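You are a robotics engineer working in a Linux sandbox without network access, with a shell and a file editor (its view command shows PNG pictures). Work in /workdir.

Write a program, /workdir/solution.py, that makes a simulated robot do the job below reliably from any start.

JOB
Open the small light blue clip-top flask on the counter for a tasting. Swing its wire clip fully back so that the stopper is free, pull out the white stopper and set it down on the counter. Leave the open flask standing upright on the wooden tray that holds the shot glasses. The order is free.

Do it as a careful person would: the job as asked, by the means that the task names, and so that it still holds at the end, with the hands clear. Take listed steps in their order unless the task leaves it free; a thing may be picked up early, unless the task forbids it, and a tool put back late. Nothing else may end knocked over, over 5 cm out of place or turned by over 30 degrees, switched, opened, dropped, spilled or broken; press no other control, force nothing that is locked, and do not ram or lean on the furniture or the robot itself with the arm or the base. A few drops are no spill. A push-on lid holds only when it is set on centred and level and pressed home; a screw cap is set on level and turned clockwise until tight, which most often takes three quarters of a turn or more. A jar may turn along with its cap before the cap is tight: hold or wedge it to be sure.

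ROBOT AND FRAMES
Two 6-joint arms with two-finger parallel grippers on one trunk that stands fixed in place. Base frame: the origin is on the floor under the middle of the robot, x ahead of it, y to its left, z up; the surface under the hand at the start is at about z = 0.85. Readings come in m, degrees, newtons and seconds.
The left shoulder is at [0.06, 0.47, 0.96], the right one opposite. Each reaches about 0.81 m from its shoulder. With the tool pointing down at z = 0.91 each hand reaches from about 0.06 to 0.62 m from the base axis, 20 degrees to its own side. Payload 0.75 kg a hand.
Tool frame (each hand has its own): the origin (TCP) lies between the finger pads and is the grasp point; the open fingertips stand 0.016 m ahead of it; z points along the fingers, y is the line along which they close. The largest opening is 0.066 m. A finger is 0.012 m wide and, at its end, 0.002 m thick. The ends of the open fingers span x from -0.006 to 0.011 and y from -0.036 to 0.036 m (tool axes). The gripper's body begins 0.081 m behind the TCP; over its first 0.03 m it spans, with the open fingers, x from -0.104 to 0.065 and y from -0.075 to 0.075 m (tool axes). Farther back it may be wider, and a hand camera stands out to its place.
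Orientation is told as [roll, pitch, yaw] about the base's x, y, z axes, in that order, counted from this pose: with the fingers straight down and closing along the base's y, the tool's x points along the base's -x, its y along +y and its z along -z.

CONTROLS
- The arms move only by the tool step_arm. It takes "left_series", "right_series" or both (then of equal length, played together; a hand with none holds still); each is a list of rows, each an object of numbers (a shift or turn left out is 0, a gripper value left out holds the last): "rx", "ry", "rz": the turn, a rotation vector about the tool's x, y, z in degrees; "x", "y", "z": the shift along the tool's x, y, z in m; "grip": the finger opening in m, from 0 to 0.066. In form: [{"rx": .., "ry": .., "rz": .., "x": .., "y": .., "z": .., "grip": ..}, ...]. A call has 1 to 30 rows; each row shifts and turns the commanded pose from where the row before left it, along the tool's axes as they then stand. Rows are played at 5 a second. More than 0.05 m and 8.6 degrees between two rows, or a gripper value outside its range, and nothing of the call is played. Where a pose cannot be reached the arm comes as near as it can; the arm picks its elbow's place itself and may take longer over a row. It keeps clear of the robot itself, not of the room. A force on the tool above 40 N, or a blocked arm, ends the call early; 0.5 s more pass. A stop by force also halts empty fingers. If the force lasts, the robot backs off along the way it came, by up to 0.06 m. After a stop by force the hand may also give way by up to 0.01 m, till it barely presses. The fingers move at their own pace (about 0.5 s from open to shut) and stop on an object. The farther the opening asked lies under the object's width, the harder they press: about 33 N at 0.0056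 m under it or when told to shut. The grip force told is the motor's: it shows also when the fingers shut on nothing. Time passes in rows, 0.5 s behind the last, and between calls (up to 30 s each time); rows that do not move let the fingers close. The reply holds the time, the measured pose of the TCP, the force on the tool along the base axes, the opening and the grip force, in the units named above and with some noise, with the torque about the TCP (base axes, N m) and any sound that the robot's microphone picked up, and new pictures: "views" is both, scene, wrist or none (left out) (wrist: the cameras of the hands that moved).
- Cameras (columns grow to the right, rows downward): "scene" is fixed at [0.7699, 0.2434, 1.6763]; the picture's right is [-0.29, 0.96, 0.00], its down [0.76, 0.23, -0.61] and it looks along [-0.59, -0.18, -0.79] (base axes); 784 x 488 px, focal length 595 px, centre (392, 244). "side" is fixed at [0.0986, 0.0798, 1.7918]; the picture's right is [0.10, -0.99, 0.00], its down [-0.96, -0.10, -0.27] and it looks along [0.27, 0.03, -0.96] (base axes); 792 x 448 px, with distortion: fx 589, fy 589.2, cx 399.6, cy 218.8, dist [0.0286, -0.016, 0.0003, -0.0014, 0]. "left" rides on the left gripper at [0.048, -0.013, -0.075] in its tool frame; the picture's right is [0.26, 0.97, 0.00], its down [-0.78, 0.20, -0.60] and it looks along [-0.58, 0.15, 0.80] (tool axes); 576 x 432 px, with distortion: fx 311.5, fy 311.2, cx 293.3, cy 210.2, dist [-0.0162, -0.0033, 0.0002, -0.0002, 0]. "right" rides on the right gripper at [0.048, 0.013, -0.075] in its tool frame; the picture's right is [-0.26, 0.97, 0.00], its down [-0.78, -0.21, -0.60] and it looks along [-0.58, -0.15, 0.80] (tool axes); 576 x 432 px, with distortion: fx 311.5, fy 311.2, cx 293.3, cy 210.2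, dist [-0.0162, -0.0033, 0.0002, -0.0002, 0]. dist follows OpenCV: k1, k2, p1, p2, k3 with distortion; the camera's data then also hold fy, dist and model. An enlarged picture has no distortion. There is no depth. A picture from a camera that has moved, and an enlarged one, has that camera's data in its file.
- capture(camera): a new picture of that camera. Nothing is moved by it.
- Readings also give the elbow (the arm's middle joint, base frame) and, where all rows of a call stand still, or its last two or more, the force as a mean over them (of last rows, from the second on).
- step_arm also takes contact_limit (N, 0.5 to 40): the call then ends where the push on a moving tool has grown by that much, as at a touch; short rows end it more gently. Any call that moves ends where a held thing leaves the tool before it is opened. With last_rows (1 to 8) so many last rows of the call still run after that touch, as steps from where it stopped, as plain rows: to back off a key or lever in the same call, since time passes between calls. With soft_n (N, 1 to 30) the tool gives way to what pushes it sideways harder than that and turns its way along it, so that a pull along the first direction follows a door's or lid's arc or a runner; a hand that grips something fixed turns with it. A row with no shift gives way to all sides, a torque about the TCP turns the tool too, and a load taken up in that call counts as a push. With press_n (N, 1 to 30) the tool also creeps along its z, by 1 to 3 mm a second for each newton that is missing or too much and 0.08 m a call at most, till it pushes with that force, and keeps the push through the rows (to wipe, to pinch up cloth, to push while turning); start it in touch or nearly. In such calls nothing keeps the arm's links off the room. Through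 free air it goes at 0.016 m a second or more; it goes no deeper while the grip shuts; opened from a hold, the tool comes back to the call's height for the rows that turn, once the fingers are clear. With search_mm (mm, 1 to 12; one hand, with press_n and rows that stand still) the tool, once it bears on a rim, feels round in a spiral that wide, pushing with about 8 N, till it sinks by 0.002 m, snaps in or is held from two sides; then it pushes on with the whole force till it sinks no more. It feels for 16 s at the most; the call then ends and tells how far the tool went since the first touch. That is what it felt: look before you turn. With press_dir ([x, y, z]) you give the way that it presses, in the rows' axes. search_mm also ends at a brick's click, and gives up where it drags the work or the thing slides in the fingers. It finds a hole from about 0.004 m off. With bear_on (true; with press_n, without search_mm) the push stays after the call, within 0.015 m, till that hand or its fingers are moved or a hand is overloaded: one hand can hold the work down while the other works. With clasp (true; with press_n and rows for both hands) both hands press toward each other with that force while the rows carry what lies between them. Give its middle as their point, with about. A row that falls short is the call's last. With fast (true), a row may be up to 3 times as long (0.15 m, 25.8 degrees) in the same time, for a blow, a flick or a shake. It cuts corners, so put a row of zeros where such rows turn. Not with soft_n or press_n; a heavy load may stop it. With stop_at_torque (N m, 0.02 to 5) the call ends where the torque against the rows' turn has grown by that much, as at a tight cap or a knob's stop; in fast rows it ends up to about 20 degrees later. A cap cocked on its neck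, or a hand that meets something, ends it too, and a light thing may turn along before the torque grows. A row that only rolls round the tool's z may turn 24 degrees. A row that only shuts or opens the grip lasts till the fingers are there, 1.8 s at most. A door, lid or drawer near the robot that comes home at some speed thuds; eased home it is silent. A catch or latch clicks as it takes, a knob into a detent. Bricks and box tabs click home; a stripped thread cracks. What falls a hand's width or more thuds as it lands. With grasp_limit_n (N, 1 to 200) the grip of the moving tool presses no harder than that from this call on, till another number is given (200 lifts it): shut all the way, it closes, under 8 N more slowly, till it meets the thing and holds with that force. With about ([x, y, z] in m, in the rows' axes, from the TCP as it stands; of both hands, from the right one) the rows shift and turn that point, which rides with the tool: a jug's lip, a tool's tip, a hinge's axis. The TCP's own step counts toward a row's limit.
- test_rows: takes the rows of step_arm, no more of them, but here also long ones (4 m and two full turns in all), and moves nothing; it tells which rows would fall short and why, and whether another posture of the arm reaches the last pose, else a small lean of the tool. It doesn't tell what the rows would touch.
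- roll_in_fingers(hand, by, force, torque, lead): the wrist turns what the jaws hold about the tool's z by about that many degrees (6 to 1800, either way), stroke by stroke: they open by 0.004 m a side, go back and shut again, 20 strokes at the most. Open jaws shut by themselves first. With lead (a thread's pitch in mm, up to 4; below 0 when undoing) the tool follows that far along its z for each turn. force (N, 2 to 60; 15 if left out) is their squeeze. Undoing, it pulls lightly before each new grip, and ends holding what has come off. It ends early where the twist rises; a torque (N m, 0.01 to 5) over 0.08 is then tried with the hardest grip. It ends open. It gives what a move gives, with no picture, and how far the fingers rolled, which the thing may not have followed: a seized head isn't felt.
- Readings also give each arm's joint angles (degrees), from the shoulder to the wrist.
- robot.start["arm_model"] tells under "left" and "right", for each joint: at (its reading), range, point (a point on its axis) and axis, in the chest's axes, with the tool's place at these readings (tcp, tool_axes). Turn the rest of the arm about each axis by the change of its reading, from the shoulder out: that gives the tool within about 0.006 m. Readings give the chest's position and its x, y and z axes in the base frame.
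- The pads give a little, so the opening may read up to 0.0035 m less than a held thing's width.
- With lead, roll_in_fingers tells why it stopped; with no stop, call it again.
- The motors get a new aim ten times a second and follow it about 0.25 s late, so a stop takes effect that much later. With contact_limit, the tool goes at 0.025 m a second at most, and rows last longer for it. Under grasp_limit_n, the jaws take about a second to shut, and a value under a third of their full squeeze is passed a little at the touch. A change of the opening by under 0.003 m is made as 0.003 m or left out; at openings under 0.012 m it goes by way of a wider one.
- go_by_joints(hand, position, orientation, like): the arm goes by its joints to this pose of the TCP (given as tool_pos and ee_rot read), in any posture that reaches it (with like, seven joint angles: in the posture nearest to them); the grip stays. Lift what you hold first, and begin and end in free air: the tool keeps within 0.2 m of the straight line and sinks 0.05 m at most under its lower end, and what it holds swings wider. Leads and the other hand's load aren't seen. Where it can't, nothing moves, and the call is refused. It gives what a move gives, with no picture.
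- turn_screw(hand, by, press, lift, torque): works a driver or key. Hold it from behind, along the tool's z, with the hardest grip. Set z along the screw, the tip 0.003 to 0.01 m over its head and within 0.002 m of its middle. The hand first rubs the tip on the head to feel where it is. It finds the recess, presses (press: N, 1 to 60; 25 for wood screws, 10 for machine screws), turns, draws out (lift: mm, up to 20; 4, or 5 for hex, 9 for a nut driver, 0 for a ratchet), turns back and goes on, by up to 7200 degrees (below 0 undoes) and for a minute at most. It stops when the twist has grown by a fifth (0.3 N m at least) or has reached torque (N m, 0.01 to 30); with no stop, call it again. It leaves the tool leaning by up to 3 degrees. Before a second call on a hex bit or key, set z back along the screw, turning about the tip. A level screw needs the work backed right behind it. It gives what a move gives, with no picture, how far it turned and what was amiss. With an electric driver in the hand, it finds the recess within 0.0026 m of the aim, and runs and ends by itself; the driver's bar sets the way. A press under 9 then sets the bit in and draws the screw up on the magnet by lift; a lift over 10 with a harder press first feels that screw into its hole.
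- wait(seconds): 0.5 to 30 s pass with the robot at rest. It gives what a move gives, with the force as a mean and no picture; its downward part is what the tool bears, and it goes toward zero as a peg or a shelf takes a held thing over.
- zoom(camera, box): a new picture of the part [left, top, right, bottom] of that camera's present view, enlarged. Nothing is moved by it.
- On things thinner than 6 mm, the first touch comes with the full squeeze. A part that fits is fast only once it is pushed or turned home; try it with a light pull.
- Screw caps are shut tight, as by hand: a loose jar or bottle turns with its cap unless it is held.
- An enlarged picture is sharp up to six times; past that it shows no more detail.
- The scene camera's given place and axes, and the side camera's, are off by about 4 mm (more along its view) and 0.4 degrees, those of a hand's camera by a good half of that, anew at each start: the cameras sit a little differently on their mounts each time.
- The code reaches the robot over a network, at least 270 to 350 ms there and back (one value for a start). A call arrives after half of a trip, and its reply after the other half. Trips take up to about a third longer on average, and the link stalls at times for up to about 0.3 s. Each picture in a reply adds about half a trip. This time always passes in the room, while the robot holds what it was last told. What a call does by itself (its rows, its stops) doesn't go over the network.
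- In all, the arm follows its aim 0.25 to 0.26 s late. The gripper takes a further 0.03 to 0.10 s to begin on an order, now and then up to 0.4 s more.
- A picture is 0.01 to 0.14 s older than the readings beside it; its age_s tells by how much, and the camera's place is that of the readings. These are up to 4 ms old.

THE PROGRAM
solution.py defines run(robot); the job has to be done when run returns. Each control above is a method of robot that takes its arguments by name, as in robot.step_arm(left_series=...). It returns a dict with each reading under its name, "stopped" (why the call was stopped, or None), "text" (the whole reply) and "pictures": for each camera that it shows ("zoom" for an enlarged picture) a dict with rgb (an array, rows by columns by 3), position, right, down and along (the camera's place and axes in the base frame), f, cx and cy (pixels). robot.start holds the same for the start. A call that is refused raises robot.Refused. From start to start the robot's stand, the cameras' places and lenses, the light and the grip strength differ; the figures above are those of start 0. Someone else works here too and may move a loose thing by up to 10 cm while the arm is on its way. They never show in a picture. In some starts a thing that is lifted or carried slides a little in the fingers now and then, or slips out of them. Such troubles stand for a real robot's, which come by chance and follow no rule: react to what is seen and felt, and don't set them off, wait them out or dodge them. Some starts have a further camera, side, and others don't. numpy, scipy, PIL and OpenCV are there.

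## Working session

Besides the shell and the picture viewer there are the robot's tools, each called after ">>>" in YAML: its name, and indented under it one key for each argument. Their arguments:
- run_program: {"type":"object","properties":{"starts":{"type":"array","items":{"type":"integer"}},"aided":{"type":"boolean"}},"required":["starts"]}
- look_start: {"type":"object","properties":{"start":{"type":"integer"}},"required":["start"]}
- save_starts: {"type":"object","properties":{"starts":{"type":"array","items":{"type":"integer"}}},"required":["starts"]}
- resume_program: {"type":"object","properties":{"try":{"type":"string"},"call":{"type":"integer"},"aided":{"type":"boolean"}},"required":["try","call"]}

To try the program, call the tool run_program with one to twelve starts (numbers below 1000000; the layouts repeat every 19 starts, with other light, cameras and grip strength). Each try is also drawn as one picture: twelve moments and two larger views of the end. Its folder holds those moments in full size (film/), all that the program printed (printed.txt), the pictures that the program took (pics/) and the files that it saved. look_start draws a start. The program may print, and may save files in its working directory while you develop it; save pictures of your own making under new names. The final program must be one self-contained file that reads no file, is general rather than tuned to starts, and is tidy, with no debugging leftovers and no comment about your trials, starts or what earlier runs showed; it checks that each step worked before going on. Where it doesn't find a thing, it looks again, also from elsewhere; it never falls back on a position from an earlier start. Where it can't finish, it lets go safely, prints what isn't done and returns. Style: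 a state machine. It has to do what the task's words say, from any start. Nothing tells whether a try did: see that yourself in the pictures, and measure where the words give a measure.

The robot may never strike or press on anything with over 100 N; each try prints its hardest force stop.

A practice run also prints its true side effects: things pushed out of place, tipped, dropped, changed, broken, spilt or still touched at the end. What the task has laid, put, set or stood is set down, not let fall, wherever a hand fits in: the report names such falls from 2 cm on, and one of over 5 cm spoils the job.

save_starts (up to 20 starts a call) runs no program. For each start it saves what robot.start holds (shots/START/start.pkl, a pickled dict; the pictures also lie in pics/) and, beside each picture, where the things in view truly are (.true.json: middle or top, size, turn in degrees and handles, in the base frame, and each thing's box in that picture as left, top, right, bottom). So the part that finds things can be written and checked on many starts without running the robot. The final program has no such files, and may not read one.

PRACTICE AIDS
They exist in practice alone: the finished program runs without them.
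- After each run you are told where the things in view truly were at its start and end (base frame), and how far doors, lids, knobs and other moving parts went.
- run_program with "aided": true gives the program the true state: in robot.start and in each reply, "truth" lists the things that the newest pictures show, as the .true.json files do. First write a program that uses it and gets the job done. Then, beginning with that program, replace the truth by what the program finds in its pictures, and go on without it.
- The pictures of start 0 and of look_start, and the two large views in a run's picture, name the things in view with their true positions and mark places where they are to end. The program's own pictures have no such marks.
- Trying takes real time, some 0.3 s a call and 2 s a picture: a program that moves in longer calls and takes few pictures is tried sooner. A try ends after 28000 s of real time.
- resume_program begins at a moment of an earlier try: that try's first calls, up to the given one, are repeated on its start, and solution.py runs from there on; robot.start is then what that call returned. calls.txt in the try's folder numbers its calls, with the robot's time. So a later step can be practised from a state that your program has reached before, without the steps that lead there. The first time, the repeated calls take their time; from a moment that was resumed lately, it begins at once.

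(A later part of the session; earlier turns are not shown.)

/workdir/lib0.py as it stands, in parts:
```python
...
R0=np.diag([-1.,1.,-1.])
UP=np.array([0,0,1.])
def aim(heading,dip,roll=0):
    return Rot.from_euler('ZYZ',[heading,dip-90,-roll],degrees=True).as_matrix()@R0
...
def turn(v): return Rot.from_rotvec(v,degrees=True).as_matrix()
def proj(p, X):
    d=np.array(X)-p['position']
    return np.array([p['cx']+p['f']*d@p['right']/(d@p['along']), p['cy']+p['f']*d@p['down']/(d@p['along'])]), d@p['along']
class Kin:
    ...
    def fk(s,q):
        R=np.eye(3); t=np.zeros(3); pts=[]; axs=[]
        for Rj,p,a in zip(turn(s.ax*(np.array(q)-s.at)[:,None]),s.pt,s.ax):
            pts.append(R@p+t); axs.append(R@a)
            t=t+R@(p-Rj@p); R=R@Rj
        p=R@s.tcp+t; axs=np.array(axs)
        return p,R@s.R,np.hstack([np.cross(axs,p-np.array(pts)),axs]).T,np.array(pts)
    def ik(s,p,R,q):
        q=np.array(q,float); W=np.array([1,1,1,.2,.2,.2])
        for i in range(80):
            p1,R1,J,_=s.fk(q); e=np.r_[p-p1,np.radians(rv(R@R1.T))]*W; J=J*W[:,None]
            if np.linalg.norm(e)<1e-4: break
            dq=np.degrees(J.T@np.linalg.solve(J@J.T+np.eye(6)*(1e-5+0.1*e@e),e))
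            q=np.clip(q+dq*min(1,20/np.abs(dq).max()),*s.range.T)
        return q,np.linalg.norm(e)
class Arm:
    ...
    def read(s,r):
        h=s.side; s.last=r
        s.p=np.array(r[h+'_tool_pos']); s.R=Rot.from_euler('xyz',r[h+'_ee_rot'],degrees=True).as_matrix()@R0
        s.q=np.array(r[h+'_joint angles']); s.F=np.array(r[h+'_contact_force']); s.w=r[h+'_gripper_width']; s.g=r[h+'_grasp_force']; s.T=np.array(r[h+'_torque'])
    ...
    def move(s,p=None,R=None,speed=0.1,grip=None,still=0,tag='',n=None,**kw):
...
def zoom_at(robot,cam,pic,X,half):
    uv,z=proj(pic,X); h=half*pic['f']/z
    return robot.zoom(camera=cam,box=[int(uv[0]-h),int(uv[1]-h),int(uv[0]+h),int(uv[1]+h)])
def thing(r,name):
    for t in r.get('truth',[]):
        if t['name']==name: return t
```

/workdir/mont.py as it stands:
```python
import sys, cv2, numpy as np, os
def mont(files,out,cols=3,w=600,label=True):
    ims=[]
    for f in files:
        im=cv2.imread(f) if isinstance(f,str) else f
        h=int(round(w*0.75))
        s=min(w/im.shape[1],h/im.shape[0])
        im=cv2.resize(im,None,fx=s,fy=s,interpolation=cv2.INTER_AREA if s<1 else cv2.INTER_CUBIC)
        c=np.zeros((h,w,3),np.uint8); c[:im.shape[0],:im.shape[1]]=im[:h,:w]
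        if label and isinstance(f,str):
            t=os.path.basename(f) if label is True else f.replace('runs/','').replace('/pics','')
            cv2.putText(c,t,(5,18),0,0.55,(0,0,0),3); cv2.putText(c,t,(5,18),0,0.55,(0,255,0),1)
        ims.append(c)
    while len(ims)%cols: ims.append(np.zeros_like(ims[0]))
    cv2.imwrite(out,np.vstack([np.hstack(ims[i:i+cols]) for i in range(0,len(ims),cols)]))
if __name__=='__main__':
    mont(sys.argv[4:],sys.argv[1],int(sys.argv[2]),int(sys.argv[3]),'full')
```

>>> run_program:
  starts: [3,5,7]
  aided: true

```text
start 3: the program ran to its end; ended at 137 s after 84 calls; force stops 0; side effects: none; picture: runs/004_start3/film.png
truly, at the start (base frame, m): wire clip middle [0.39, -0.06, 0.988], turned to 0.0 degrees (shut 0.0, open 85.0); blue clip top flask middle [0.386, -0.06, 0.92], turned -90.0 degrees; wooden tray middle [0.43, 0.2, 0.881], turned -90.0 degrees; bottle stopper middle [0.39, -0.06, 0.991], turned -90.0 degrees; shot glass middle [0.39, 0.31, 0.889], turned -90.0 degrees; shot glass middle [0.49, 0.31, 0.889], turned -90.0 degrees; certificate card middle [0.53, -0.36, 0.85], its own corners [[0.499, -0.293, 0.85], [0.485, -0.419, 0.85], [0.561, -0.427, 0.85], [0.574, -0.301, 0.85]], 100% lying open
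truly, at the end (base frame, m): wire clip middle [0.39, -0.06, 0.988], turned to 0.0 degrees (shut 0.0, open 85.0); blue clip top flask middle [0.386, -0.06, 0.92], turned -90.0 degrees; wooden tray middle [0.43, 0.2, 0.881], turned -90.0 degrees; shot glass middle [0.49, 0.31, 0.889], turned -90.0 degrees; bottle stopper middle [0.39, -0.06, 0.991], turned -90.0 degrees; shot glass middle [0.39, 0.31, 0.889], turned -90.0 degrees; certificate card middle [0.53, -0.36, 0.85], its own corners [[0.499, -0.293, 0.85], [0.485, -0.419, 0.85], [0.561, -0.427, 0.85], [0.574, -0.301, 0.85]], 100% lying open; certificate card middle [0.55, -0.5, 0.85], its own corners [[0.508, -0.439, 0.85], [0.516, -0.566, 0.85], [0.592, -0.561, 0.85], [0.583, -0.434, 0.85]], 100% lying open
truly, parts that move: wire clip turns from 0 (shut) to 85 (open) degrees: 0 at the start, 0 to 0 on the way, 0 at the end

start 5: the program ran to its end; ended at 142 s after 85 calls; force stops 0; side effects: none; picture: runs/004_start5/film.png
truly, at the start (base frame, m): wire clip middle [0.44, -0.06, 0.988], turned to 0.0 degrees (shut 0.0, open 85.0); blue clip top flask middle [0.436, -0.06, 0.92], turned -90.0 degrees; wooden tray middle [0.48, 0.2, 0.881], turned -90.0 degrees; bottle stopper middle [0.44, -0.06, 0.991], turned -90.0 degrees; kitchen scale tare button middle [0.554, -0.805, 0.869], slid to -0.0 (shut 0.0, open 0.002); shot glass middle [0.44, 0.31, 0.889], turned -90.0 degrees; ceramic tasting cup middle [0.58, -0.6, 0.879], turned -90.0 degrees; kitchen scale middle [0.64, -0.75, 0.859], turned -90.0 degrees; shot glass middle [0.54, 0.31, 0.889], turned -90.0 degrees; funnel middle [0.58, -0.96, 0.912], turned -60.0 degrees; certificate card middle [0.6,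 -0.5, 0.85], its own corners [[0.558, -0.439, 0.85], [0.566, -0.566, 0.85], [0.642, -0.561, 0.85], [0.633, -0.434, 0.85]], 100% lying open
truly, at the end (base frame, m): wire clip middle [0.44, -0.06, 0.988], turned to 0.0 degrees (shut 0.0, open 85.0); blue clip top flask middle [0.436, -0.06, 0.92], turned -90.0 degrees; wooden tray middle [0.48, 0.2, 0.881], turned -90.0 degrees; bottle stopper middle [0.44, -0.06, 0.991], turned -90.0 degrees; shot glass middle [0.44, 0.31, 0.889], turned -90.0 degrees; shot glass middle [0.54, 0.31, 0.889], turned -90.0 degrees; certificate card middle [0.58, -0.36, 0.85], its own corners [[0.549, -0.293, 0.85], [0.535, -0.419, 0.85], [0.611, -0.427, 0.85], [0.624, -0.301, 0.85]], 100% lying open; top base unit drawer middle [0.479, -0.405, 0.735], slid to 0.0 (shut 0.0, open 0.475); box lid middle [0.77, -0.34, 0.947], turned -95.0 degrees; certificate card middle [0.6, -0.5, 0.85], its own corners [[0.558, -0.439, 0.85], [0.566, -0.566, 0.85], [0.642, -0.561, 0.85], [0.633, -0.434, 0.85]], 100% lying open; gift box middle [0.77, -0.34, 0.898], turned -95.0 degrees
truly, parts that move: wire clip turns from 0 (shut) to 85 (open) degrees: 0 at the start, 0 to 0 on the way, 0 at the end; kitchen scale tare button slides from 0 (shut) to 2 (open) mm: -0 at the start, -0 to -0 on the way, -0 at the end; top base unit drawer slides from 0 (shut) to 475 (open) mm: 0 at the start, 0 to 0 on the way, 0 at the end

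start 7: the program ran to its end; ended at 137 s after 84 calls; force stops 0; side effects: none; picture: runs/004_start7/film.png
truly, at the start (base frame, m): wire clip middle [0.49, -0.01, 0.988], turned to 0.0 degrees (shut 0.0, open 85.0); blue clip top flask middle [0.486, -0.01, 0.92], turned -90.0 degrees; wooden tray middle [0.53, 0.25, 0.881], turned -90.0 degrees; bottle stopper middle [0.49, -0.01, 0.991], turned -90.0 degrees; shot glass middle [0.49, 0.36, 0.889], turned -90.0 degrees
truly, at the end (base frame, m): wire clip middle [0.49, -0.01, 0.988], turned to 0.0 degrees (shut 0.0, open 85.0); blue clip top flask middle [0.486, -0.01, 0.92], turned -90.0 degrees; wooden tray middle [0.53, 0.25, 0.881], turned -90.0 degrees; bottle stopper middle [0.49, -0.01, 0.991], turned -90.0 degrees; shot glass middle [0.49, 0.36, 0.889], turned -90.0 degrees; shot glass middle [0.59, 0.36, 0.889], turned -90.0 degrees; certificate card middle [0.63, -0.31, 0.85], its own corners [[0.599, -0.243, 0.85], [0.586, -0.369, 0.85], [0.661, -0.377, 0.85], [0.674, -0.251, 0.85]], 100% lying open
truly, parts that move: wire clip turns from 0 (shut) to 85 (open) degrees: 0 at the start, 0 to 0 on the way, 0 at the end; top base unit drawer slides from 0 (shut) to 475 (open) mm: 0 at the start, 0 to 0 on the way, 0 at the end
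```

```bash
cd /workdir; cat > t3.py <<'EOF'
from lib0 import *
import sys
for s in (3,5,7):
    log,am,ch=pickle.load(open(f'runs/004_start{s}/log.pkl','rb'))
    for side in ('left','right'):
        k=Kin({'arm_model':am,'chest position':ch},side)
        L=[l for l in log if l[0]==side]; Q=[];C=[];E=[];G=[]
        for _,cp,cR,p,R,q,F,T,st in L:
            qm,_=k.ik(p,R,q); qc,_=k.ik(cp,cR,qm); Q.append(qm); C.append(qc); E.append(k.fk(q)[0]-p)
            J=k.fk(qm)[2]; G.append(J.T@np.r_[F,T])
        Q=np.array(Q);C=np.array(C); lag=(C-Q)[1:]; dq=np.diff(Q,axis=0); G=np.array(G)[1:]
        print(s,side,'fk err mm',np.abs(E).max(0)*1000)
        for j in (0,1,3,4,5,6):
            a=lag[(dq[:,j]>0.25)&(dq[:,j]<8),j]; b=lag[(dq[:,j]<-0.25)&(dq[:,j]>-8),j]
            c=np.polyfit(np.radians(lag[:,j]),G[:,j],1)
            print('   j%d  + %.2f sd %.2f (%d)   - %.2f sd %.2f (%d)  range %.2f %.2f   k=%.1f t0=%.2f sd %.2f'%(j,a.mean(),a.std(),len(a),b.mean(),b.std(),len(b),lag[:,j].min(),lag[:,j].max(),c[0],c[1],np.std(G[:,j]-np.polyval(c,np.radians(lag[:,j])))))
EOF
python3 t3.py
```

```text
3 left fk err mm [0.3914 0.7758 0.788 ]
   j0  + 0.43 sd 0.12 (35)   - 0.19 sd 0.11 (32)  range -0.08 0.78   k=-115.6 t0=0.77 sd 0.83
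   j1  + 0.66 sd 0.15 (23)   - -1.37 sd 0.24 (26)  range -1.98 0.88   k=21.2 t0=1.11 sd 1.83
   j3  + 0.17 sd 0.29 (30)   - -0.86 sd 0.21 (32)  range -1.40 0.63   k=-481.8 t0=-2.56 sd 2.17
   j4  + -0.70 sd 0.27 (29)   - -0.93 sd 0.24 (37)  range -1.55 0.08   k=2.0 t0=-0.01 sd 0.29
   j5  + 0.32 sd 0.20 (28)   - -0.16 sd 0.22 (35)  range -0.74 0.73   k=282.0 t0=-0.21 sd 2.76
   j6  + 0.59 sd 0.28 (33)   - 0.33 sd 0.24 (28)  range -0.37 1.34   k=2.1 t0=-0.01 sd 0.05
3 right fk err mm [0.6894 0.7832 0.8694]
   j0  + 0.44 sd 0.09 (33)   - 0.15 sd 0.09 (27)  range -0.02 0.60   k=-116.6 t0=0.41 sd 2.47
   j1  + 0.44 sd 0.08 (21)   - -1.64 sd 0.21 (23)  range -2.01 0.60   k=-76.6 t0=0.02 sd 0.95
   j3  + 0.25 sd 0.16 (31)   - -0.60 sd 0.17 (30)  range -0.86 0.74   k=-370.4 t0=-0.82 sd 1.40
   j4  + -0.33 sd 0.18 (32)   - -0.67 sd 0.24 (35)  range -1.42 0.15   k=71.2 t0=0.52 sd 0.90
   j5  + -0.18 sd 0.17 (28)   - -0.54 sd 0.22 (32)  range -1.04 0.14   k=69.1 t0=0.23 sd 2.60
   j6  + 0.44 sd 0.26 (30)   - 0.06 sd 0.21 (36)  range -0.52 1.09   k=0.0 t0=-0.00 sd 0.04
5 left fk err mm [0.5412 0.6658 0.8921]
   j0  + 0.58 sd 0.14 (33)   - 0.27 sd 0.16 (32)  range -0.04 0.86   k=-107.1 t0=0.89 sd 0.71
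   j1  + 0.46 sd 0.17 (27)   - -1.50 sd 0.29 (27)  range -2.24 0.83   k=11.0 t0=1.03 sd 1.51
   j3  + 0.27 sd 0.26 (31)   - -0.54 sd 0.25 (33)  range -1.07 0.74   k=-463.4 t0=-0.81 sd 2.31
   j4  + -0.88 sd 0.27 (30)   - -1.15 sd 0.21 (38)  range -1.71 -0.40   k=-18.9 t0=-0.38 sd 0.24
   j5  + -0.10 sd 0.28 (29)   - -0.42 sd 0.27 (34)  range -1.06 0.54   k=196.0 t0=0.99 sd 2.58
   j6  + 0.71 sd 0.30 (31)   - 0.42 sd 0.26 (28)  range -0.08 1.31   k=1.7 t0=-0.01 sd 0.05
5 right fk err mm [0.6288 0.6002 0.8324]
   j0  + -0.33 sd 0.09 (33)   - -0.60 sd 0.08 (27)  range -0.74 -0.14   k=-162.4 t0=-1.49 sd 2.47
   j1  + 0.11 sd 0.19 (19)   - -1.80 sd 0.28 (23)  range -2.30 0.41   k=-63.2 t0=-0.11 sd 1.06
   j3  + 0.29 sd 0.20 (32)   - -0.72 sd 0.21 (29)  range -1.46 0.73   k=-347.6 t0=-0.80 sd 1.42
   j4  + 1.47 sd 0.20 (32)   - 1.09 sd 0.19 (36)  range 0.74 1.83   k=71.3 t0=-1.74 sd 1.02
   j5  + 0.65 sd 0.19 (27)   - 0.26 sd 0.18 (32)  range -0.23 1.00   k=59.6 t0=-0.59 sd 2.71
   j6  + -0.09 sd 0.17 (29)   - -0.39 sd 0.23 (35)  range -0.77 0.39   k=1.4 t0=0.00 sd 0.05
7 left fk err mm [0.4641 0.7558 0.9169]
   j0  + 0.45 sd 0.17 (33)   - 0.21 sd 0.19 (32)  range -0.08 0.82   k=-90.5 t0=0.65 sd 0.82
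   j1  + 0.46 sd 0.18 (26)   - -1.38 sd 0.26 (26)  range -1.93 0.82   k=21.0 t0=1.14 sd 1.72
   j3  + 0.21 sd 0.27 (31)   - -0.62 sd 0.24 (32)  range -1.06 0.76   k=-485.2 t0=-1.39 sd 2.84
   j4  + -0.71 sd 0.23 (27)   - -0.92 sd 0.25 (38)  range -1.49 -0.10   k=-2.1 t0=-0.07 sd 0.29
   j5  + 0.05 sd 0.25 (27)   - -0.16 sd 0.26 (36)  range -0.70 0.55   k=63.5 t0=0.37 sd 3.08
   j6  + 0.52 sd 0.36 (33)   - 0.32 sd 0.27 (29)  range -0.51 1.14   k=0.9 t0=-0.00 sd 0.04
7 right fk err mm [0.52   0.7034 0.8753]
   j0  + 0.59 sd 0.12 (30)   - 0.19 sd 0.13 (27)  range -0.02 0.86   k=-120.1 t0=0.74 sd 2.26
   j1  + 0.44 sd 0.21 (19)   - -1.63 sd 0.21 (21)  range -1.99 0.93   k=-75.6 t0=-0.03 sd 0.85
   j3  + 0.24 sd 0.21 (31)   - -0.50 sd 0.25 (29)  range -1.29 0.66   k=-341.0 t0=-0.35 sd 1.53
   j4  + -0.40 sd 0.20 (32)   - -0.75 sd 0.16 (35)  range -1.03 0.07   k=42.3 t0=0.31 sd 0.88
   j5  + -0.33 sd 0.22 (29)   - -0.73 sd 0.23 (33)  range -1.15 0.23   k=110.0 t0=0.89 sd 2.36
   j6  + 0.50 sd 0.24 (26)   - 0.06 sd 0.24 (37)  range -0.43 0.84   k=0.2 t0=0.00 sd 0.05
```

```bash
cd /workdir; cat > e3.py <<'EOF'
def run(robot):
    L,Rt=Arm(robot,'left'),Arm(robot,'right')
    B=np.array(thing(robot.start,'wire clip')['pivot']); B[2]=0.85
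    def shots(A):
        r=A.move(still=1,views='wrist'); p=r['pictures'][A.side]
        hsv=cv2.cvtColor(p['rgb'],cv2.COLOR_RGB2HSV); m=cv2.inRange(hsv,(90,60,80),(104,255,255))
        n,lab,st,cen=cv2.connectedComponentsWithStats(m); k=1+np.argmax(st[1:,4]); u,v=cen[k]
        uv,_=proj(p,B+[0,0,0.06]); p=dict(p); p['cx']+=u-uv[0]; p['cy']+=v-uv[1]
        for z,h in ((0.077,0.095),(0.13,0.035),(0.085,0.035),(0.025,0.04)): zoom_at(robot,A.side,p,B+[0,0,z],h)
    L.move([0.33,0.22,1.12],aim(-20,60),tag='away')
    Rg=aim(90,36); G=B+[0,-0.08,0.085]
    Rt.move(G+[0,-0.03,0.13],Rg,tag='pre')
    Rt.move(G,Rg,tag='pre'); shots(Rt)
    Rt.move(G+[0,-0.08,0.0],Rg,tag='pre')
    Rg=aim(0,36); G=B+[-0.09,0,0.09]
    L.move(G+[-0.03,0,0.12],Rg)
    L.move(G,Rg); shots(L)
EOF
cat lib0.py e3.py > solution.py
```

```text
(no output)
```

>>> run_program:
  starts: [14]
  aided: true

```text
start 14: the program crashed; ended at 10 s after 5 calls; force stops 0; side effects: none; picture: runs/005_start14/film.png
truly, at the start (base frame, m): wire clip middle [0.44, -0.06, 0.988], turned to 0.0 degrees (shut 0.0, open 85.0); blue clip top flask middle [0.436, -0.06, 0.92], turned -90.0 degrees; wooden tray middle [0.48, 0.2, 0.881], turned -90.0 degrees; bottle stopper middle [0.44, -0.06, 0.991], turned -90.0 degrees; shot glass middle [0.44, 0.31, 0.889], turned -90.0 degrees; shot glass middle [0.54, 0.31, 0.889], turned -90.0 degrees
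truly, at the end (base frame, m): wire clip middle [0.44, -0.06, 0.988], turned to 0.0 degrees (shut 0.0, open 85.0); blue clip top flask middle [0.436, -0.06, 0.92], turned -90.0 degrees; wooden tray middle [0.48, 0.2, 0.881], turned -90.0 degrees; bottle stopper middle [0.44, -0.06, 0.991], turned -90.0 degrees; shot glass middle [0.44, 0.31, 0.889], turned -90.0 degrees; certificate card middle [0.58, -0.36, 0.85], its own corners [[0.549, -0.293, 0.85], [0.535, -0.419, 0.85], [0.611, -0.427, 0.85], [0.624, -0.301, 0.85]], 100% lying open; shot glass middle [0.54, 0.31, 0.889], turned -90.0 degrees; box lid middle [0.77, -0.34, 0.947], turned -95.0 degrees; gift box middle [0.77, -0.34, 0.898], turned -95.0 degrees; certificate card middle [0.6, -0.5, 0.85], its own corners [[0.558, -0.439, 0.85], [0.566, -0.566, 0.85], [0.642, -0.561, 0.85], [0.633, -0.434, 0.85]], 100% lying open
truly, parts that move: wire clip turns from 0 (shut) to 85 (open) degrees: 0 at the start, 0 to 0 on the way, 0 at the end; top base unit drawer slides from 0 (shut) to 475 (open) mm: 0 at the start, 0 to 0 on the way, 0 at the end; second base unit drawer slides from 0 (shut) to 475 (open) mm: 0 at the start, 0 to 0 on the way, 0 at the end
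l away t=2.3 p=[0.3303 0.217  1.116 ] e=[ 0.3 -3.  -4. ] [0.3 0.8 0.1] F=[  7.6 -10.6   7.9] w=0.0660 g=0 q=[ 51. -14.  99. -15.  70.  33.]
r pre t=6.1 p=[ 0.4367 -0.1723  1.0668] e=[-3.3 -2.3  1.8] [ 0.2 -0.1 -0.5] F=[-14.9  -4.5  -4. ] w=0.0660 g=0 q=[ 20.   9.  93.  56.  66. -88.]
r pre t=8.3 p=[ 0.442  -0.1403  0.9435] e=[ 2.  -0.3  8.5] [ 0.8 -0.7  0.1] F=[ 3.8 -0.4  5.6] w=0.0660 g=0 q=[  24.   21.  102.   68.   54. -108.]
r  t=9.6 p=[ 0.4422 -0.1398  0.9428] e=[2.2 0.2 7.8] [ 0.8 -0.6  0.1] F=[ 2.2 -0.2  6. ] w=0.0660 g=0 q=[  24.   21.  102.   68.   54. -108.]
Traceback (most recent call last):
  File "solution.py", line 80, in run
    Rt.move(G,Rg,tag='pre'); shots(Rt)
                             ~~~~~^^^^
  File "solution.py", line 76, in shots
    for z,h in ((0.077,0.095),(0.13,0.035),(0.085,0.035),(0.025,0.04)): zoom_at(robot,A.side,p,B+[0,0,z],h)
                                                                        ~~~~~~~^^^^^^^^^^^^^^^^^^^^^^^^^^^^
  File "solution.py", line 64, in zoom_at
    return robot.zoom(camera=cam,box=[int(uv[0]-h),int(uv[1]-h),int(uv[0]+h),int(uv[1]+h)])
           ~~~~~~~~~~^^^^^^^^^^^^^^^^^^^^^^^^^^^^^^^^^^^^^^^^^^^^^^^^^^^^^^^^^^^^^^^^^^^^^^
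Refused: -30 is not a number from 0 to 432
```

```bash
cd /workdir; python3 - <<'EOF'
s=open('lib0.py').read()
s=s.replace("    return robot.zoom(camera=cam,box=[int(uv[0]-h)","    H,W=pic['rgb'].shape[:2]; h=min(h,H/2); uv=np.clip(uv,h,[W-h,H-h])\n    return robot.zoom(camera=cam,box=[int(uv[0]-h)")
s=s.replace("UP=np.array","import builtins\ndef print(*a): builtins.print(*a,file=open('log.txt','a')) if __name__!='lib0' else builtins.print(*a)\nUP=np.array",1)
open('lib0.py','w').write(s)
EOF
sed -i 's/G=B+\[0,-0.08,0.085\]/G=B+[0,-0.08,0.07]/; s/G=B+\[-0.09,0,0.09\]/G=B+[-0.09,0,0.075]/' e3.py; cat lib0.py e3.py > solution.py
```

```text
(no output)
```

>>> run_program:
  starts: [14]
  aided: true

```text
start 14: the program ran to its end; ended at 23 s after 16 calls; force stops 0; side effects: none; picture: runs/006_start14/film.png
truly, at the start (base frame, m): wire clip middle [0.44, -0.06, 0.988], turned to 0.0 degrees (shut 0.0, open 85.0); blue clip top flask middle [0.436, -0.06, 0.92], turned -90.0 degrees; wooden tray middle [0.48, 0.2, 0.881], turned -90.0 degrees; bottle stopper middle [0.44, -0.06, 0.991], turned -90.0 degrees; shot glass middle [0.44, 0.31, 0.889], turned -90.0 degrees; shot glass middle [0.54, 0.31, 0.889], turned -90.0 degrees
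truly, at the end (base frame, m): wire clip middle [0.44, -0.06, 0.988], turned to 0.0 degrees (shut 0.0, open 85.0); blue clip top flask middle [0.436, -0.06, 0.92], turned -90.0 degrees; wooden tray middle [0.48, 0.2, 0.881], turned -90.0 degrees; bottle stopper middle [0.44, -0.06, 0.991], turned -90.0 degrees; certificate card middle [0.58, -0.36, 0.85], its own corners [[0.549, -0.293, 0.85], [0.535, -0.419, 0.85], [0.611, -0.427, 0.85], [0.624, -0.301, 0.85]], 100% lying open; certificate card middle [0.6, -0.5, 0.85], its own corners [[0.558, -0.439, 0.85], [0.566, -0.566, 0.85], [0.642, -0.561, 0.85], [0.633, -0.434, 0.85]], 100% lying open; box lid middle [0.77, -0.34, 0.947], turned -95.0 degrees; gift box middle [0.77, -0.34, 0.898], turned -95.0 degrees; shot glass middle [0.44, 0.31, 0.889], turned -90.0 degrees; shot glass middle [0.54, 0.31, 0.889], turned -90.0 degrees; rubber stamp middle [0.79, -0.475, 0.889], turned -90.0 degrees
truly, parts that move: wire clip turns from 0 (shut) to 85 (open) degrees: 0 at the start, 0 to 0 on the way, 0 at the end; top base unit drawer slides from 0 (shut) to 475 (open) mm: 0 at the start, 0 to 0 on the way, 0 at the end; second base unit drawer slides from 0 (shut) to 475 (open) mm: 0 at the start, 0 to 0 on the way, 0 at the end
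```

```bash
cd /workdir; d=$(ls -d runs/* | tail -1); cat $d/log.txt; python3 mont.py tmp/m.png 4 480 $(ls $d/pics/*zoom.png | grep -v 000_)
```

```text
l away t=2.3 p=[0.3298 0.217  1.1156] e=[-0.2 -3.  -4.4] [0.4 0.7 0. ] F=[  7.6 -10.6   7.9] w=0.0660 g=0 q=[ 51. -14.  99. -16.  70.  33.]
r pre t=6.1 p=[ 0.4363 -0.1716  1.0521] e=[-3.7 -1.6  2.1] [ 0.3 -0.1 -0.3] F=[-16.   -5.   -3.2] w=0.0660 g=0 q=[ 20.  10.  95.  57.  65. -91.]
r pre t=8.3 p=[ 0.4422 -0.1393  0.9284] e=[2.2 0.7 8.4] [ 0.5 -0.6 -0. ] F=[2.  0.3 6.7] w=0.0660 g=0 q=[  24.   22.  102.   69.   53. -110.]
r  t=9.6 p=[ 0.4422 -0.139   0.9277] e=[2.2 1.  7.7] [ 0.5 -0.6 -0.1] F=[ 3.5 -0.7  5.6] w=0.0660 g=0 q=[  24.   22.  102.   69.   53. -110.]
r pre t=13.2 p=[ 0.4405 -0.2171  0.9099] e=[  0.5   2.9 -10.1] [ 0.3  1.5 -0.2] F=[14.6  4.8 -6.4] w=0.0660 g=0 q=[  13.   21.  109.   67.   59. -118.]
l  t=17.1 p=[ 0.3194 -0.0588  1.0487] e=[-0.6  1.2  3.7] [ 0.   0.3 -0.1] F=[-3.5 25.1 -6.8] w=0.0660 g=0 q=[ 79.  40.  47. -53.  83.  81.]
l  t=19.3 p=[ 0.3481 -0.0617  0.9333] e=[-1.9 -1.7  8.3] [-0.3  0.1  0.2] F=[-0.2 -3.6  4.9] w=0.0660 g=0 q=[ 77.  46.  59. -56.  71.  95.]
l  t=20.5 p=[ 0.3482 -0.0619  0.9331] e=[-1.8 -1.9  8.1] [-0.3 -0.   0.1] F=[ 0.1 -3.1  5.4] w=0.0660 g=0 q=[ 77.  46.  59. -56.  70.  95.]
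```

View /workdir/tmp/m.png

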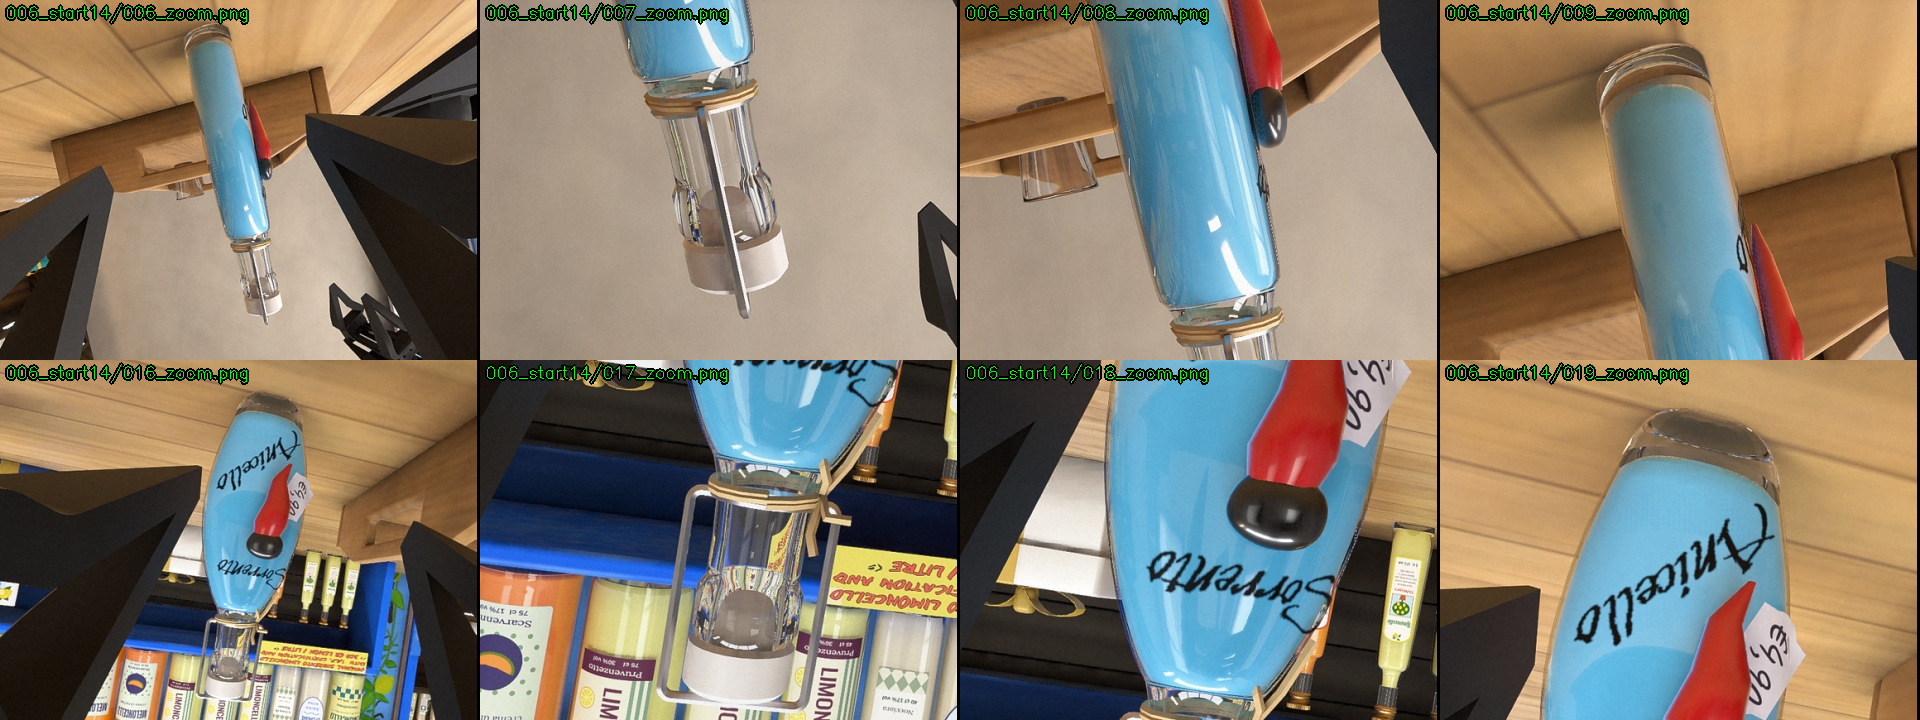

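```bash
cd /workdir; cat > util.py <<'EOF'
import json, cv2, numpy as np
def load(f):
    f=f.replace('.png','')
    p=json.load(open(f+'.json')); p={k:(np.array(v) if isinstance(v,list) else v) for k,v in p.items()}
    p['rgb']=cv2.imread(f+'.png')[:,:,::-1].copy(); return p
EOF
cat > t4.py <<'EOF'
from lib0 import *
from util import *
from scipy.optimize import least_squares
B=np.array([.44,-.06,.85]); d='runs/006_start14/pics/'
def P(p,X,x):
    X=(np.array(X,float)-[0,0,.08])@turn(x[:3]).T+[0,0,.08]+x[3:]/1000+B; D=X-p['position']
    return np.stack([p['cx']+p['f']*(D@p['right'])/(D@p['along']),p['cy']+p['f']*(D@p['down'])/(D@p['along'])],-1)
s=435/360
obs={'side':[('007',(0,0,.1489),(740-480,277)),('007',(0,0,.114),(702-480,100)),('009',(0,0,0),(1652-1440,66))],
     'front':[('017',(0,0,.1515),(733-480,703-360)),('017',(0,0,.114),(764-480,495-360)),('019',(0,0,0),(1695-1440,436-360))]}
outs=[]
for name,ids in (('side',['006','009','008','007']),('front',['016','019','018','017'])):
    pics={i:load(d+i+'_zoom') for i in ids}
    o=least_squares(lambda x:np.r_[np.concatenate([P(pics[i],X,x)-np.array(uv)*s for i,X,uv in obs[name]])/3,x[:3]/3,x[3:]/8],np.zeros(6)); print(o.x,o.fun)
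    K=7; zz,uu=np.mgrid[158*K:-6*K:-1,-32*K:32*K]/K/1000
    X=np.stack([uu,0*uu,zz] if name=='side' else [0*uu,-uu,zz],-1)
    im=np.zeros(X.shape,np.uint8)
    for i in ids:
        uv=P(pics[i],X.reshape(-1,3),o.x).reshape(X.shape[:2]+(2,)).astype(np.float32)-0.5
        cv2.remap(pics[i]['rgb'],uv,None,cv2.INTER_LINEAR,im,cv2.BORDER_TRANSPARENT)
    for z in range(0,156,10):
        y=(158-z)*K; im[y,::3]=(0,255,0); cv2.putText(im,str(z),(0,y),0,.5,(0,255,0),1)
    for u in range(-30,31,10): im[::3,(u+32)*K]=(0,255,0)
    outs.append(im)
cv2.imwrite('tmp/m.png',np.hstack(outs)[:,:,::-1])
EOF
python3 t4.py
```

```text
[-0.719  -0.242  -0.     -5.7154 -1.9057 -9.1608] [-0.1965  0.0553  0.2257 -0.0326 -0.0635  0.0599 -0.2397 -0.0807 -0.     -0.7144 -0.2382 -1.1451]
[ -4.0122  -3.2572  -0.      -8.0579 -18.6569   2.9458] [ 0.1337 -0.3602 -0.1948  0.3945  0.2163 -0.0282 -1.3374 -1.0857 -0.     -1.0072 -2.3321  0.3682]
```

View /workdir/tmp/m.png

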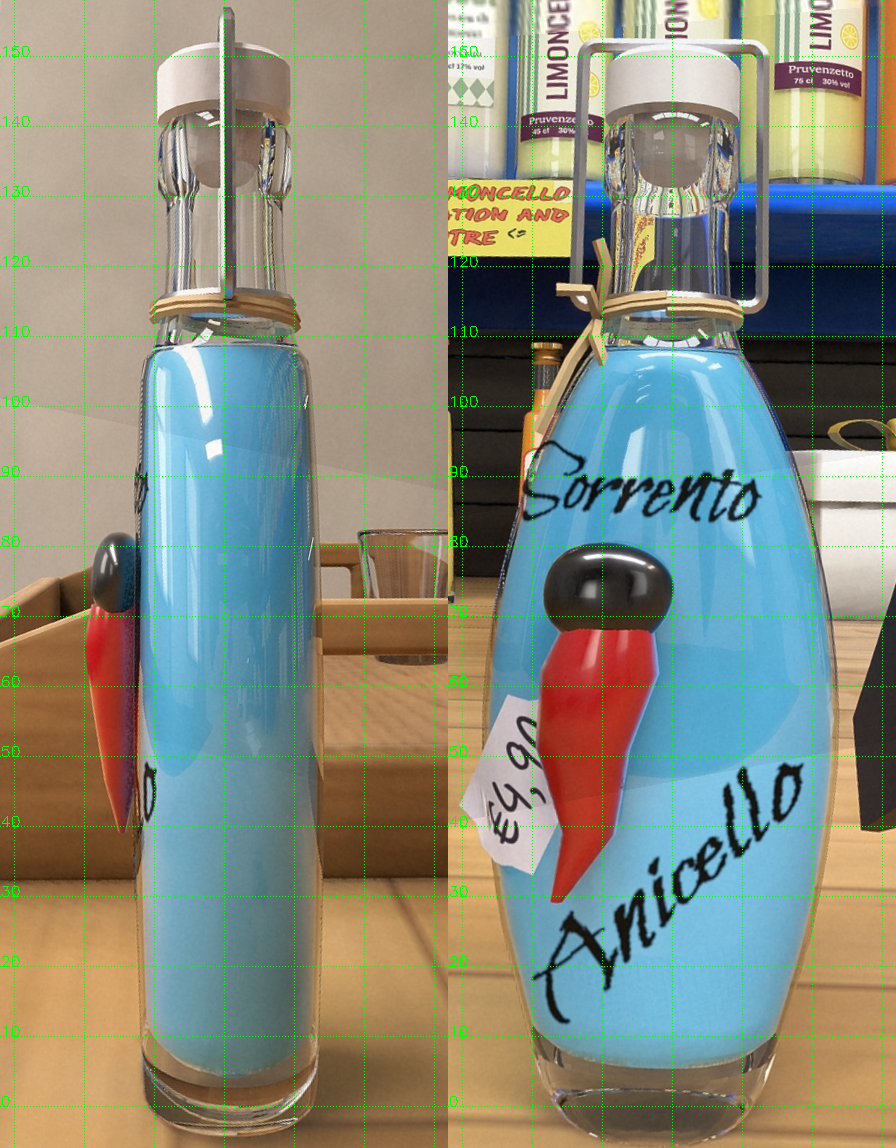

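```bash
cd /workdir; cat > t5.py <<'EOF'
from lib0 import *
from util import *
tiles=[]
for s in range(20):
    o=[]
    for c in ['scene','side','right']:
        p=load(f'shots/{s}/pics/000_{c}')
        for t in json.load(open(f'shots/{s}/pics/000_{c}.true.json'))['things']:
            if t['name']=='blue clip top flask' and 'box' in t:
                b=t['box']; h=cv2.cvtColor(p['rgb'],cv2.COLOR_RGB2HSV)[max(b[1],0):b[3],max(b[0],0):b[2]].reshape(-1,3); h=h[(h[:,0]>80)&(h[:,0]<125)&(h[:,1]>20)]
                if len(h)>20: o.append('%s n%d H%s S%s V%s'%(c[:2],len(h),*[np.percentile(h[:,i],[10,50,90]).astype(int) for i in range(3)]))
                if c!='right':
                    tiles.append(cv2.resize(cv2.getRectSubPix(p['rgb'],(90,110),((b[0]+b[2])/2,(b[1]+b[3])/2)),None,fx=1.7,fy=1.7))
    print(s,' | '.join(o))
cv2.imwrite('tmp/m.png',np.vstack([np.hstack(tiles[i:i+10]) for i in range(0,40,10)])[:,:,::-1])
p=load('runs/006_start14/pics/016_zoom'); h=cv2.cvtColor(p['rgb'],cv2.COLOR_RGB2HSV); print(h[310,180],h[330,200],h[325,380],h[290,280],h[200,270])
EOF
python3 t5.py
```

```text
0 sc n791 H[ 97 100 103] S[ 31  70 108] V[ 99 108 122] | si n319 H[ 99 101 104] S[ 31  71 116] V[ 88 130 154] | ri n2076 H[100 101 102] S[ 65 113 130] V[116 161 182]
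1 sc n497 H[100 103 108] S[ 40  87 124] V[ 77  86 115] | si n121 H[104 105 110] S[ 32  59 105] V[ 67 108 132] | ri n1927 H[101 103 104] S[ 79 128 145] V[ 91 134 161]
2 sc n828 H[101 103 107] S[ 36  80 119] V[ 91 102 124] | si n172 H[104 105 113] S[ 30  77 120] V[ 68 107 130]
3 sc n1260 H[ 95  98 101] S[38 63 71] V[120 130 144] | si n207 H[ 97 100 104] S[ 28  62 104] V[102 155 195] | ri n1923 H[ 98  99 100] S[ 57  92 119] V[113 168 189]
4 sc n564 H[ 95  99 100] S[ 39  78 115] V[ 99 116 146] | si n412 H[100 102 106] S[ 34  85 125] V[ 92 125 156] | ri n1218 H[100 101 102] S[ 73 125 137] V[125 196 224]
5 sc n763 H[92 95 99] S[ 42  68 122] V[133 151 212] | si n184 H[ 96  99 100] S[36 69 96] V[154 199 226]
6 sc n197 H[ 99 100 102] S[ 41  83 111] V[142 192 223] | si n170 H[ 97  99 100] S[32 63 92] V[143 183 209]
7 sc n1551 H[ 99 100 102] S[ 59  89 104] V[125 140 148] | si n110 H[103 106 113] S[27 55 95] V[ 58 131 163] | ri n2091 H[101 102 103] S[ 71 122 137] V[142 191 229]
8 sc n1069 H[ 96  99 102] S[ 37  73 104] V[ 96 105 128] | si n477 H[ 99 101 103] S[ 32  79 116] V[ 96 133 164] | ri n1573 H[101 102 103] S[ 67 119 133] V[117 156 180]
9 sc n740 H[90 96 99] S[ 34  75 107] V[ 91 100 126] | si n104 H[ 96 100 105] S[ 26  56 101] V[ 41 112 143] | ri n1800 H[ 99  99 100] S[ 71 111 128] V[ 95 137 158]
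10 sc n538 H[ 99 101 103] S[ 48 104 132] V[106 154 191] | si n347 H[102 103 107] S[ 35  84 116] V[121 167 199]
11 sc n777 H[ 93  96 101] S[ 31  67 109] V[122 135 158] | si n132 H[ 95  99 104] S[ 25  56 114] V[ 71 157 180] | ri n345 H[ 96  99 100] S[ 36  80 100] V[ 94 156 183]
12 sc n1229 H[ 96  99 103] S[47 87 97] V[125 138 146] | si n482 H[ 98 101 103] S[ 32  85 124] V[133 192 232] | ri n609 H[ 97 100 101] S[ 47  96 117] V[114 203 242]
13 sc n285 H[ 88 100 105] S[23 42 90] V[ 88 101 155] | si n30 H[ 97 100 102] S[26 39 61] V[ 92 111 132]
14 sc n1383 H[94 97 99] S[50 76 86] V[111 121 131] | si n175 H[ 94  99 102] S[ 29  70 109] V[ 89 133 158] | ri n1934 H[ 99 100 101] S[ 68 108 128] V[133 188 216]
15 sc n1009 H[ 99 101 104] S[ 37  81 120] V[100 111 149] | si n102 H[102 104 107] S[ 31  72 100] V[ 97 117 143] | ri n361 H[101 102 103] S[ 41  86 109] V[ 69 123 146]
16 sc n1369 H[ 94  97 100] S[ 37  64 103] V[120 132 160] | si n70 H[ 94 103 106] S[27 58 86] V[125 152 179]
17 sc n608 H[ 93  98 101] S[ 31  64 109] V[ 87  96 130] | si n128 H[ 97 100 102] S[ 29  57 112] V[ 66 123 158]
18 sc n1443 H[ 97 100 102] S[ 61  95 109] V[80 89 95] | si n209 H[101 103 107] S[ 32  83 123] V[ 73 116 142] | ri n1979 H[100 101 103] S[ 66 121 134] V[113 149 176]
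19 sc n822 H[ 98 100 104] S[36 73 95] V[101 108 129] | si n71 H[101 103 106] S[27 50 79] V[ 61 140 170]
[109 200  56] [110 174  91] [114 170  39] [100 137 230] [100 148 215]
```

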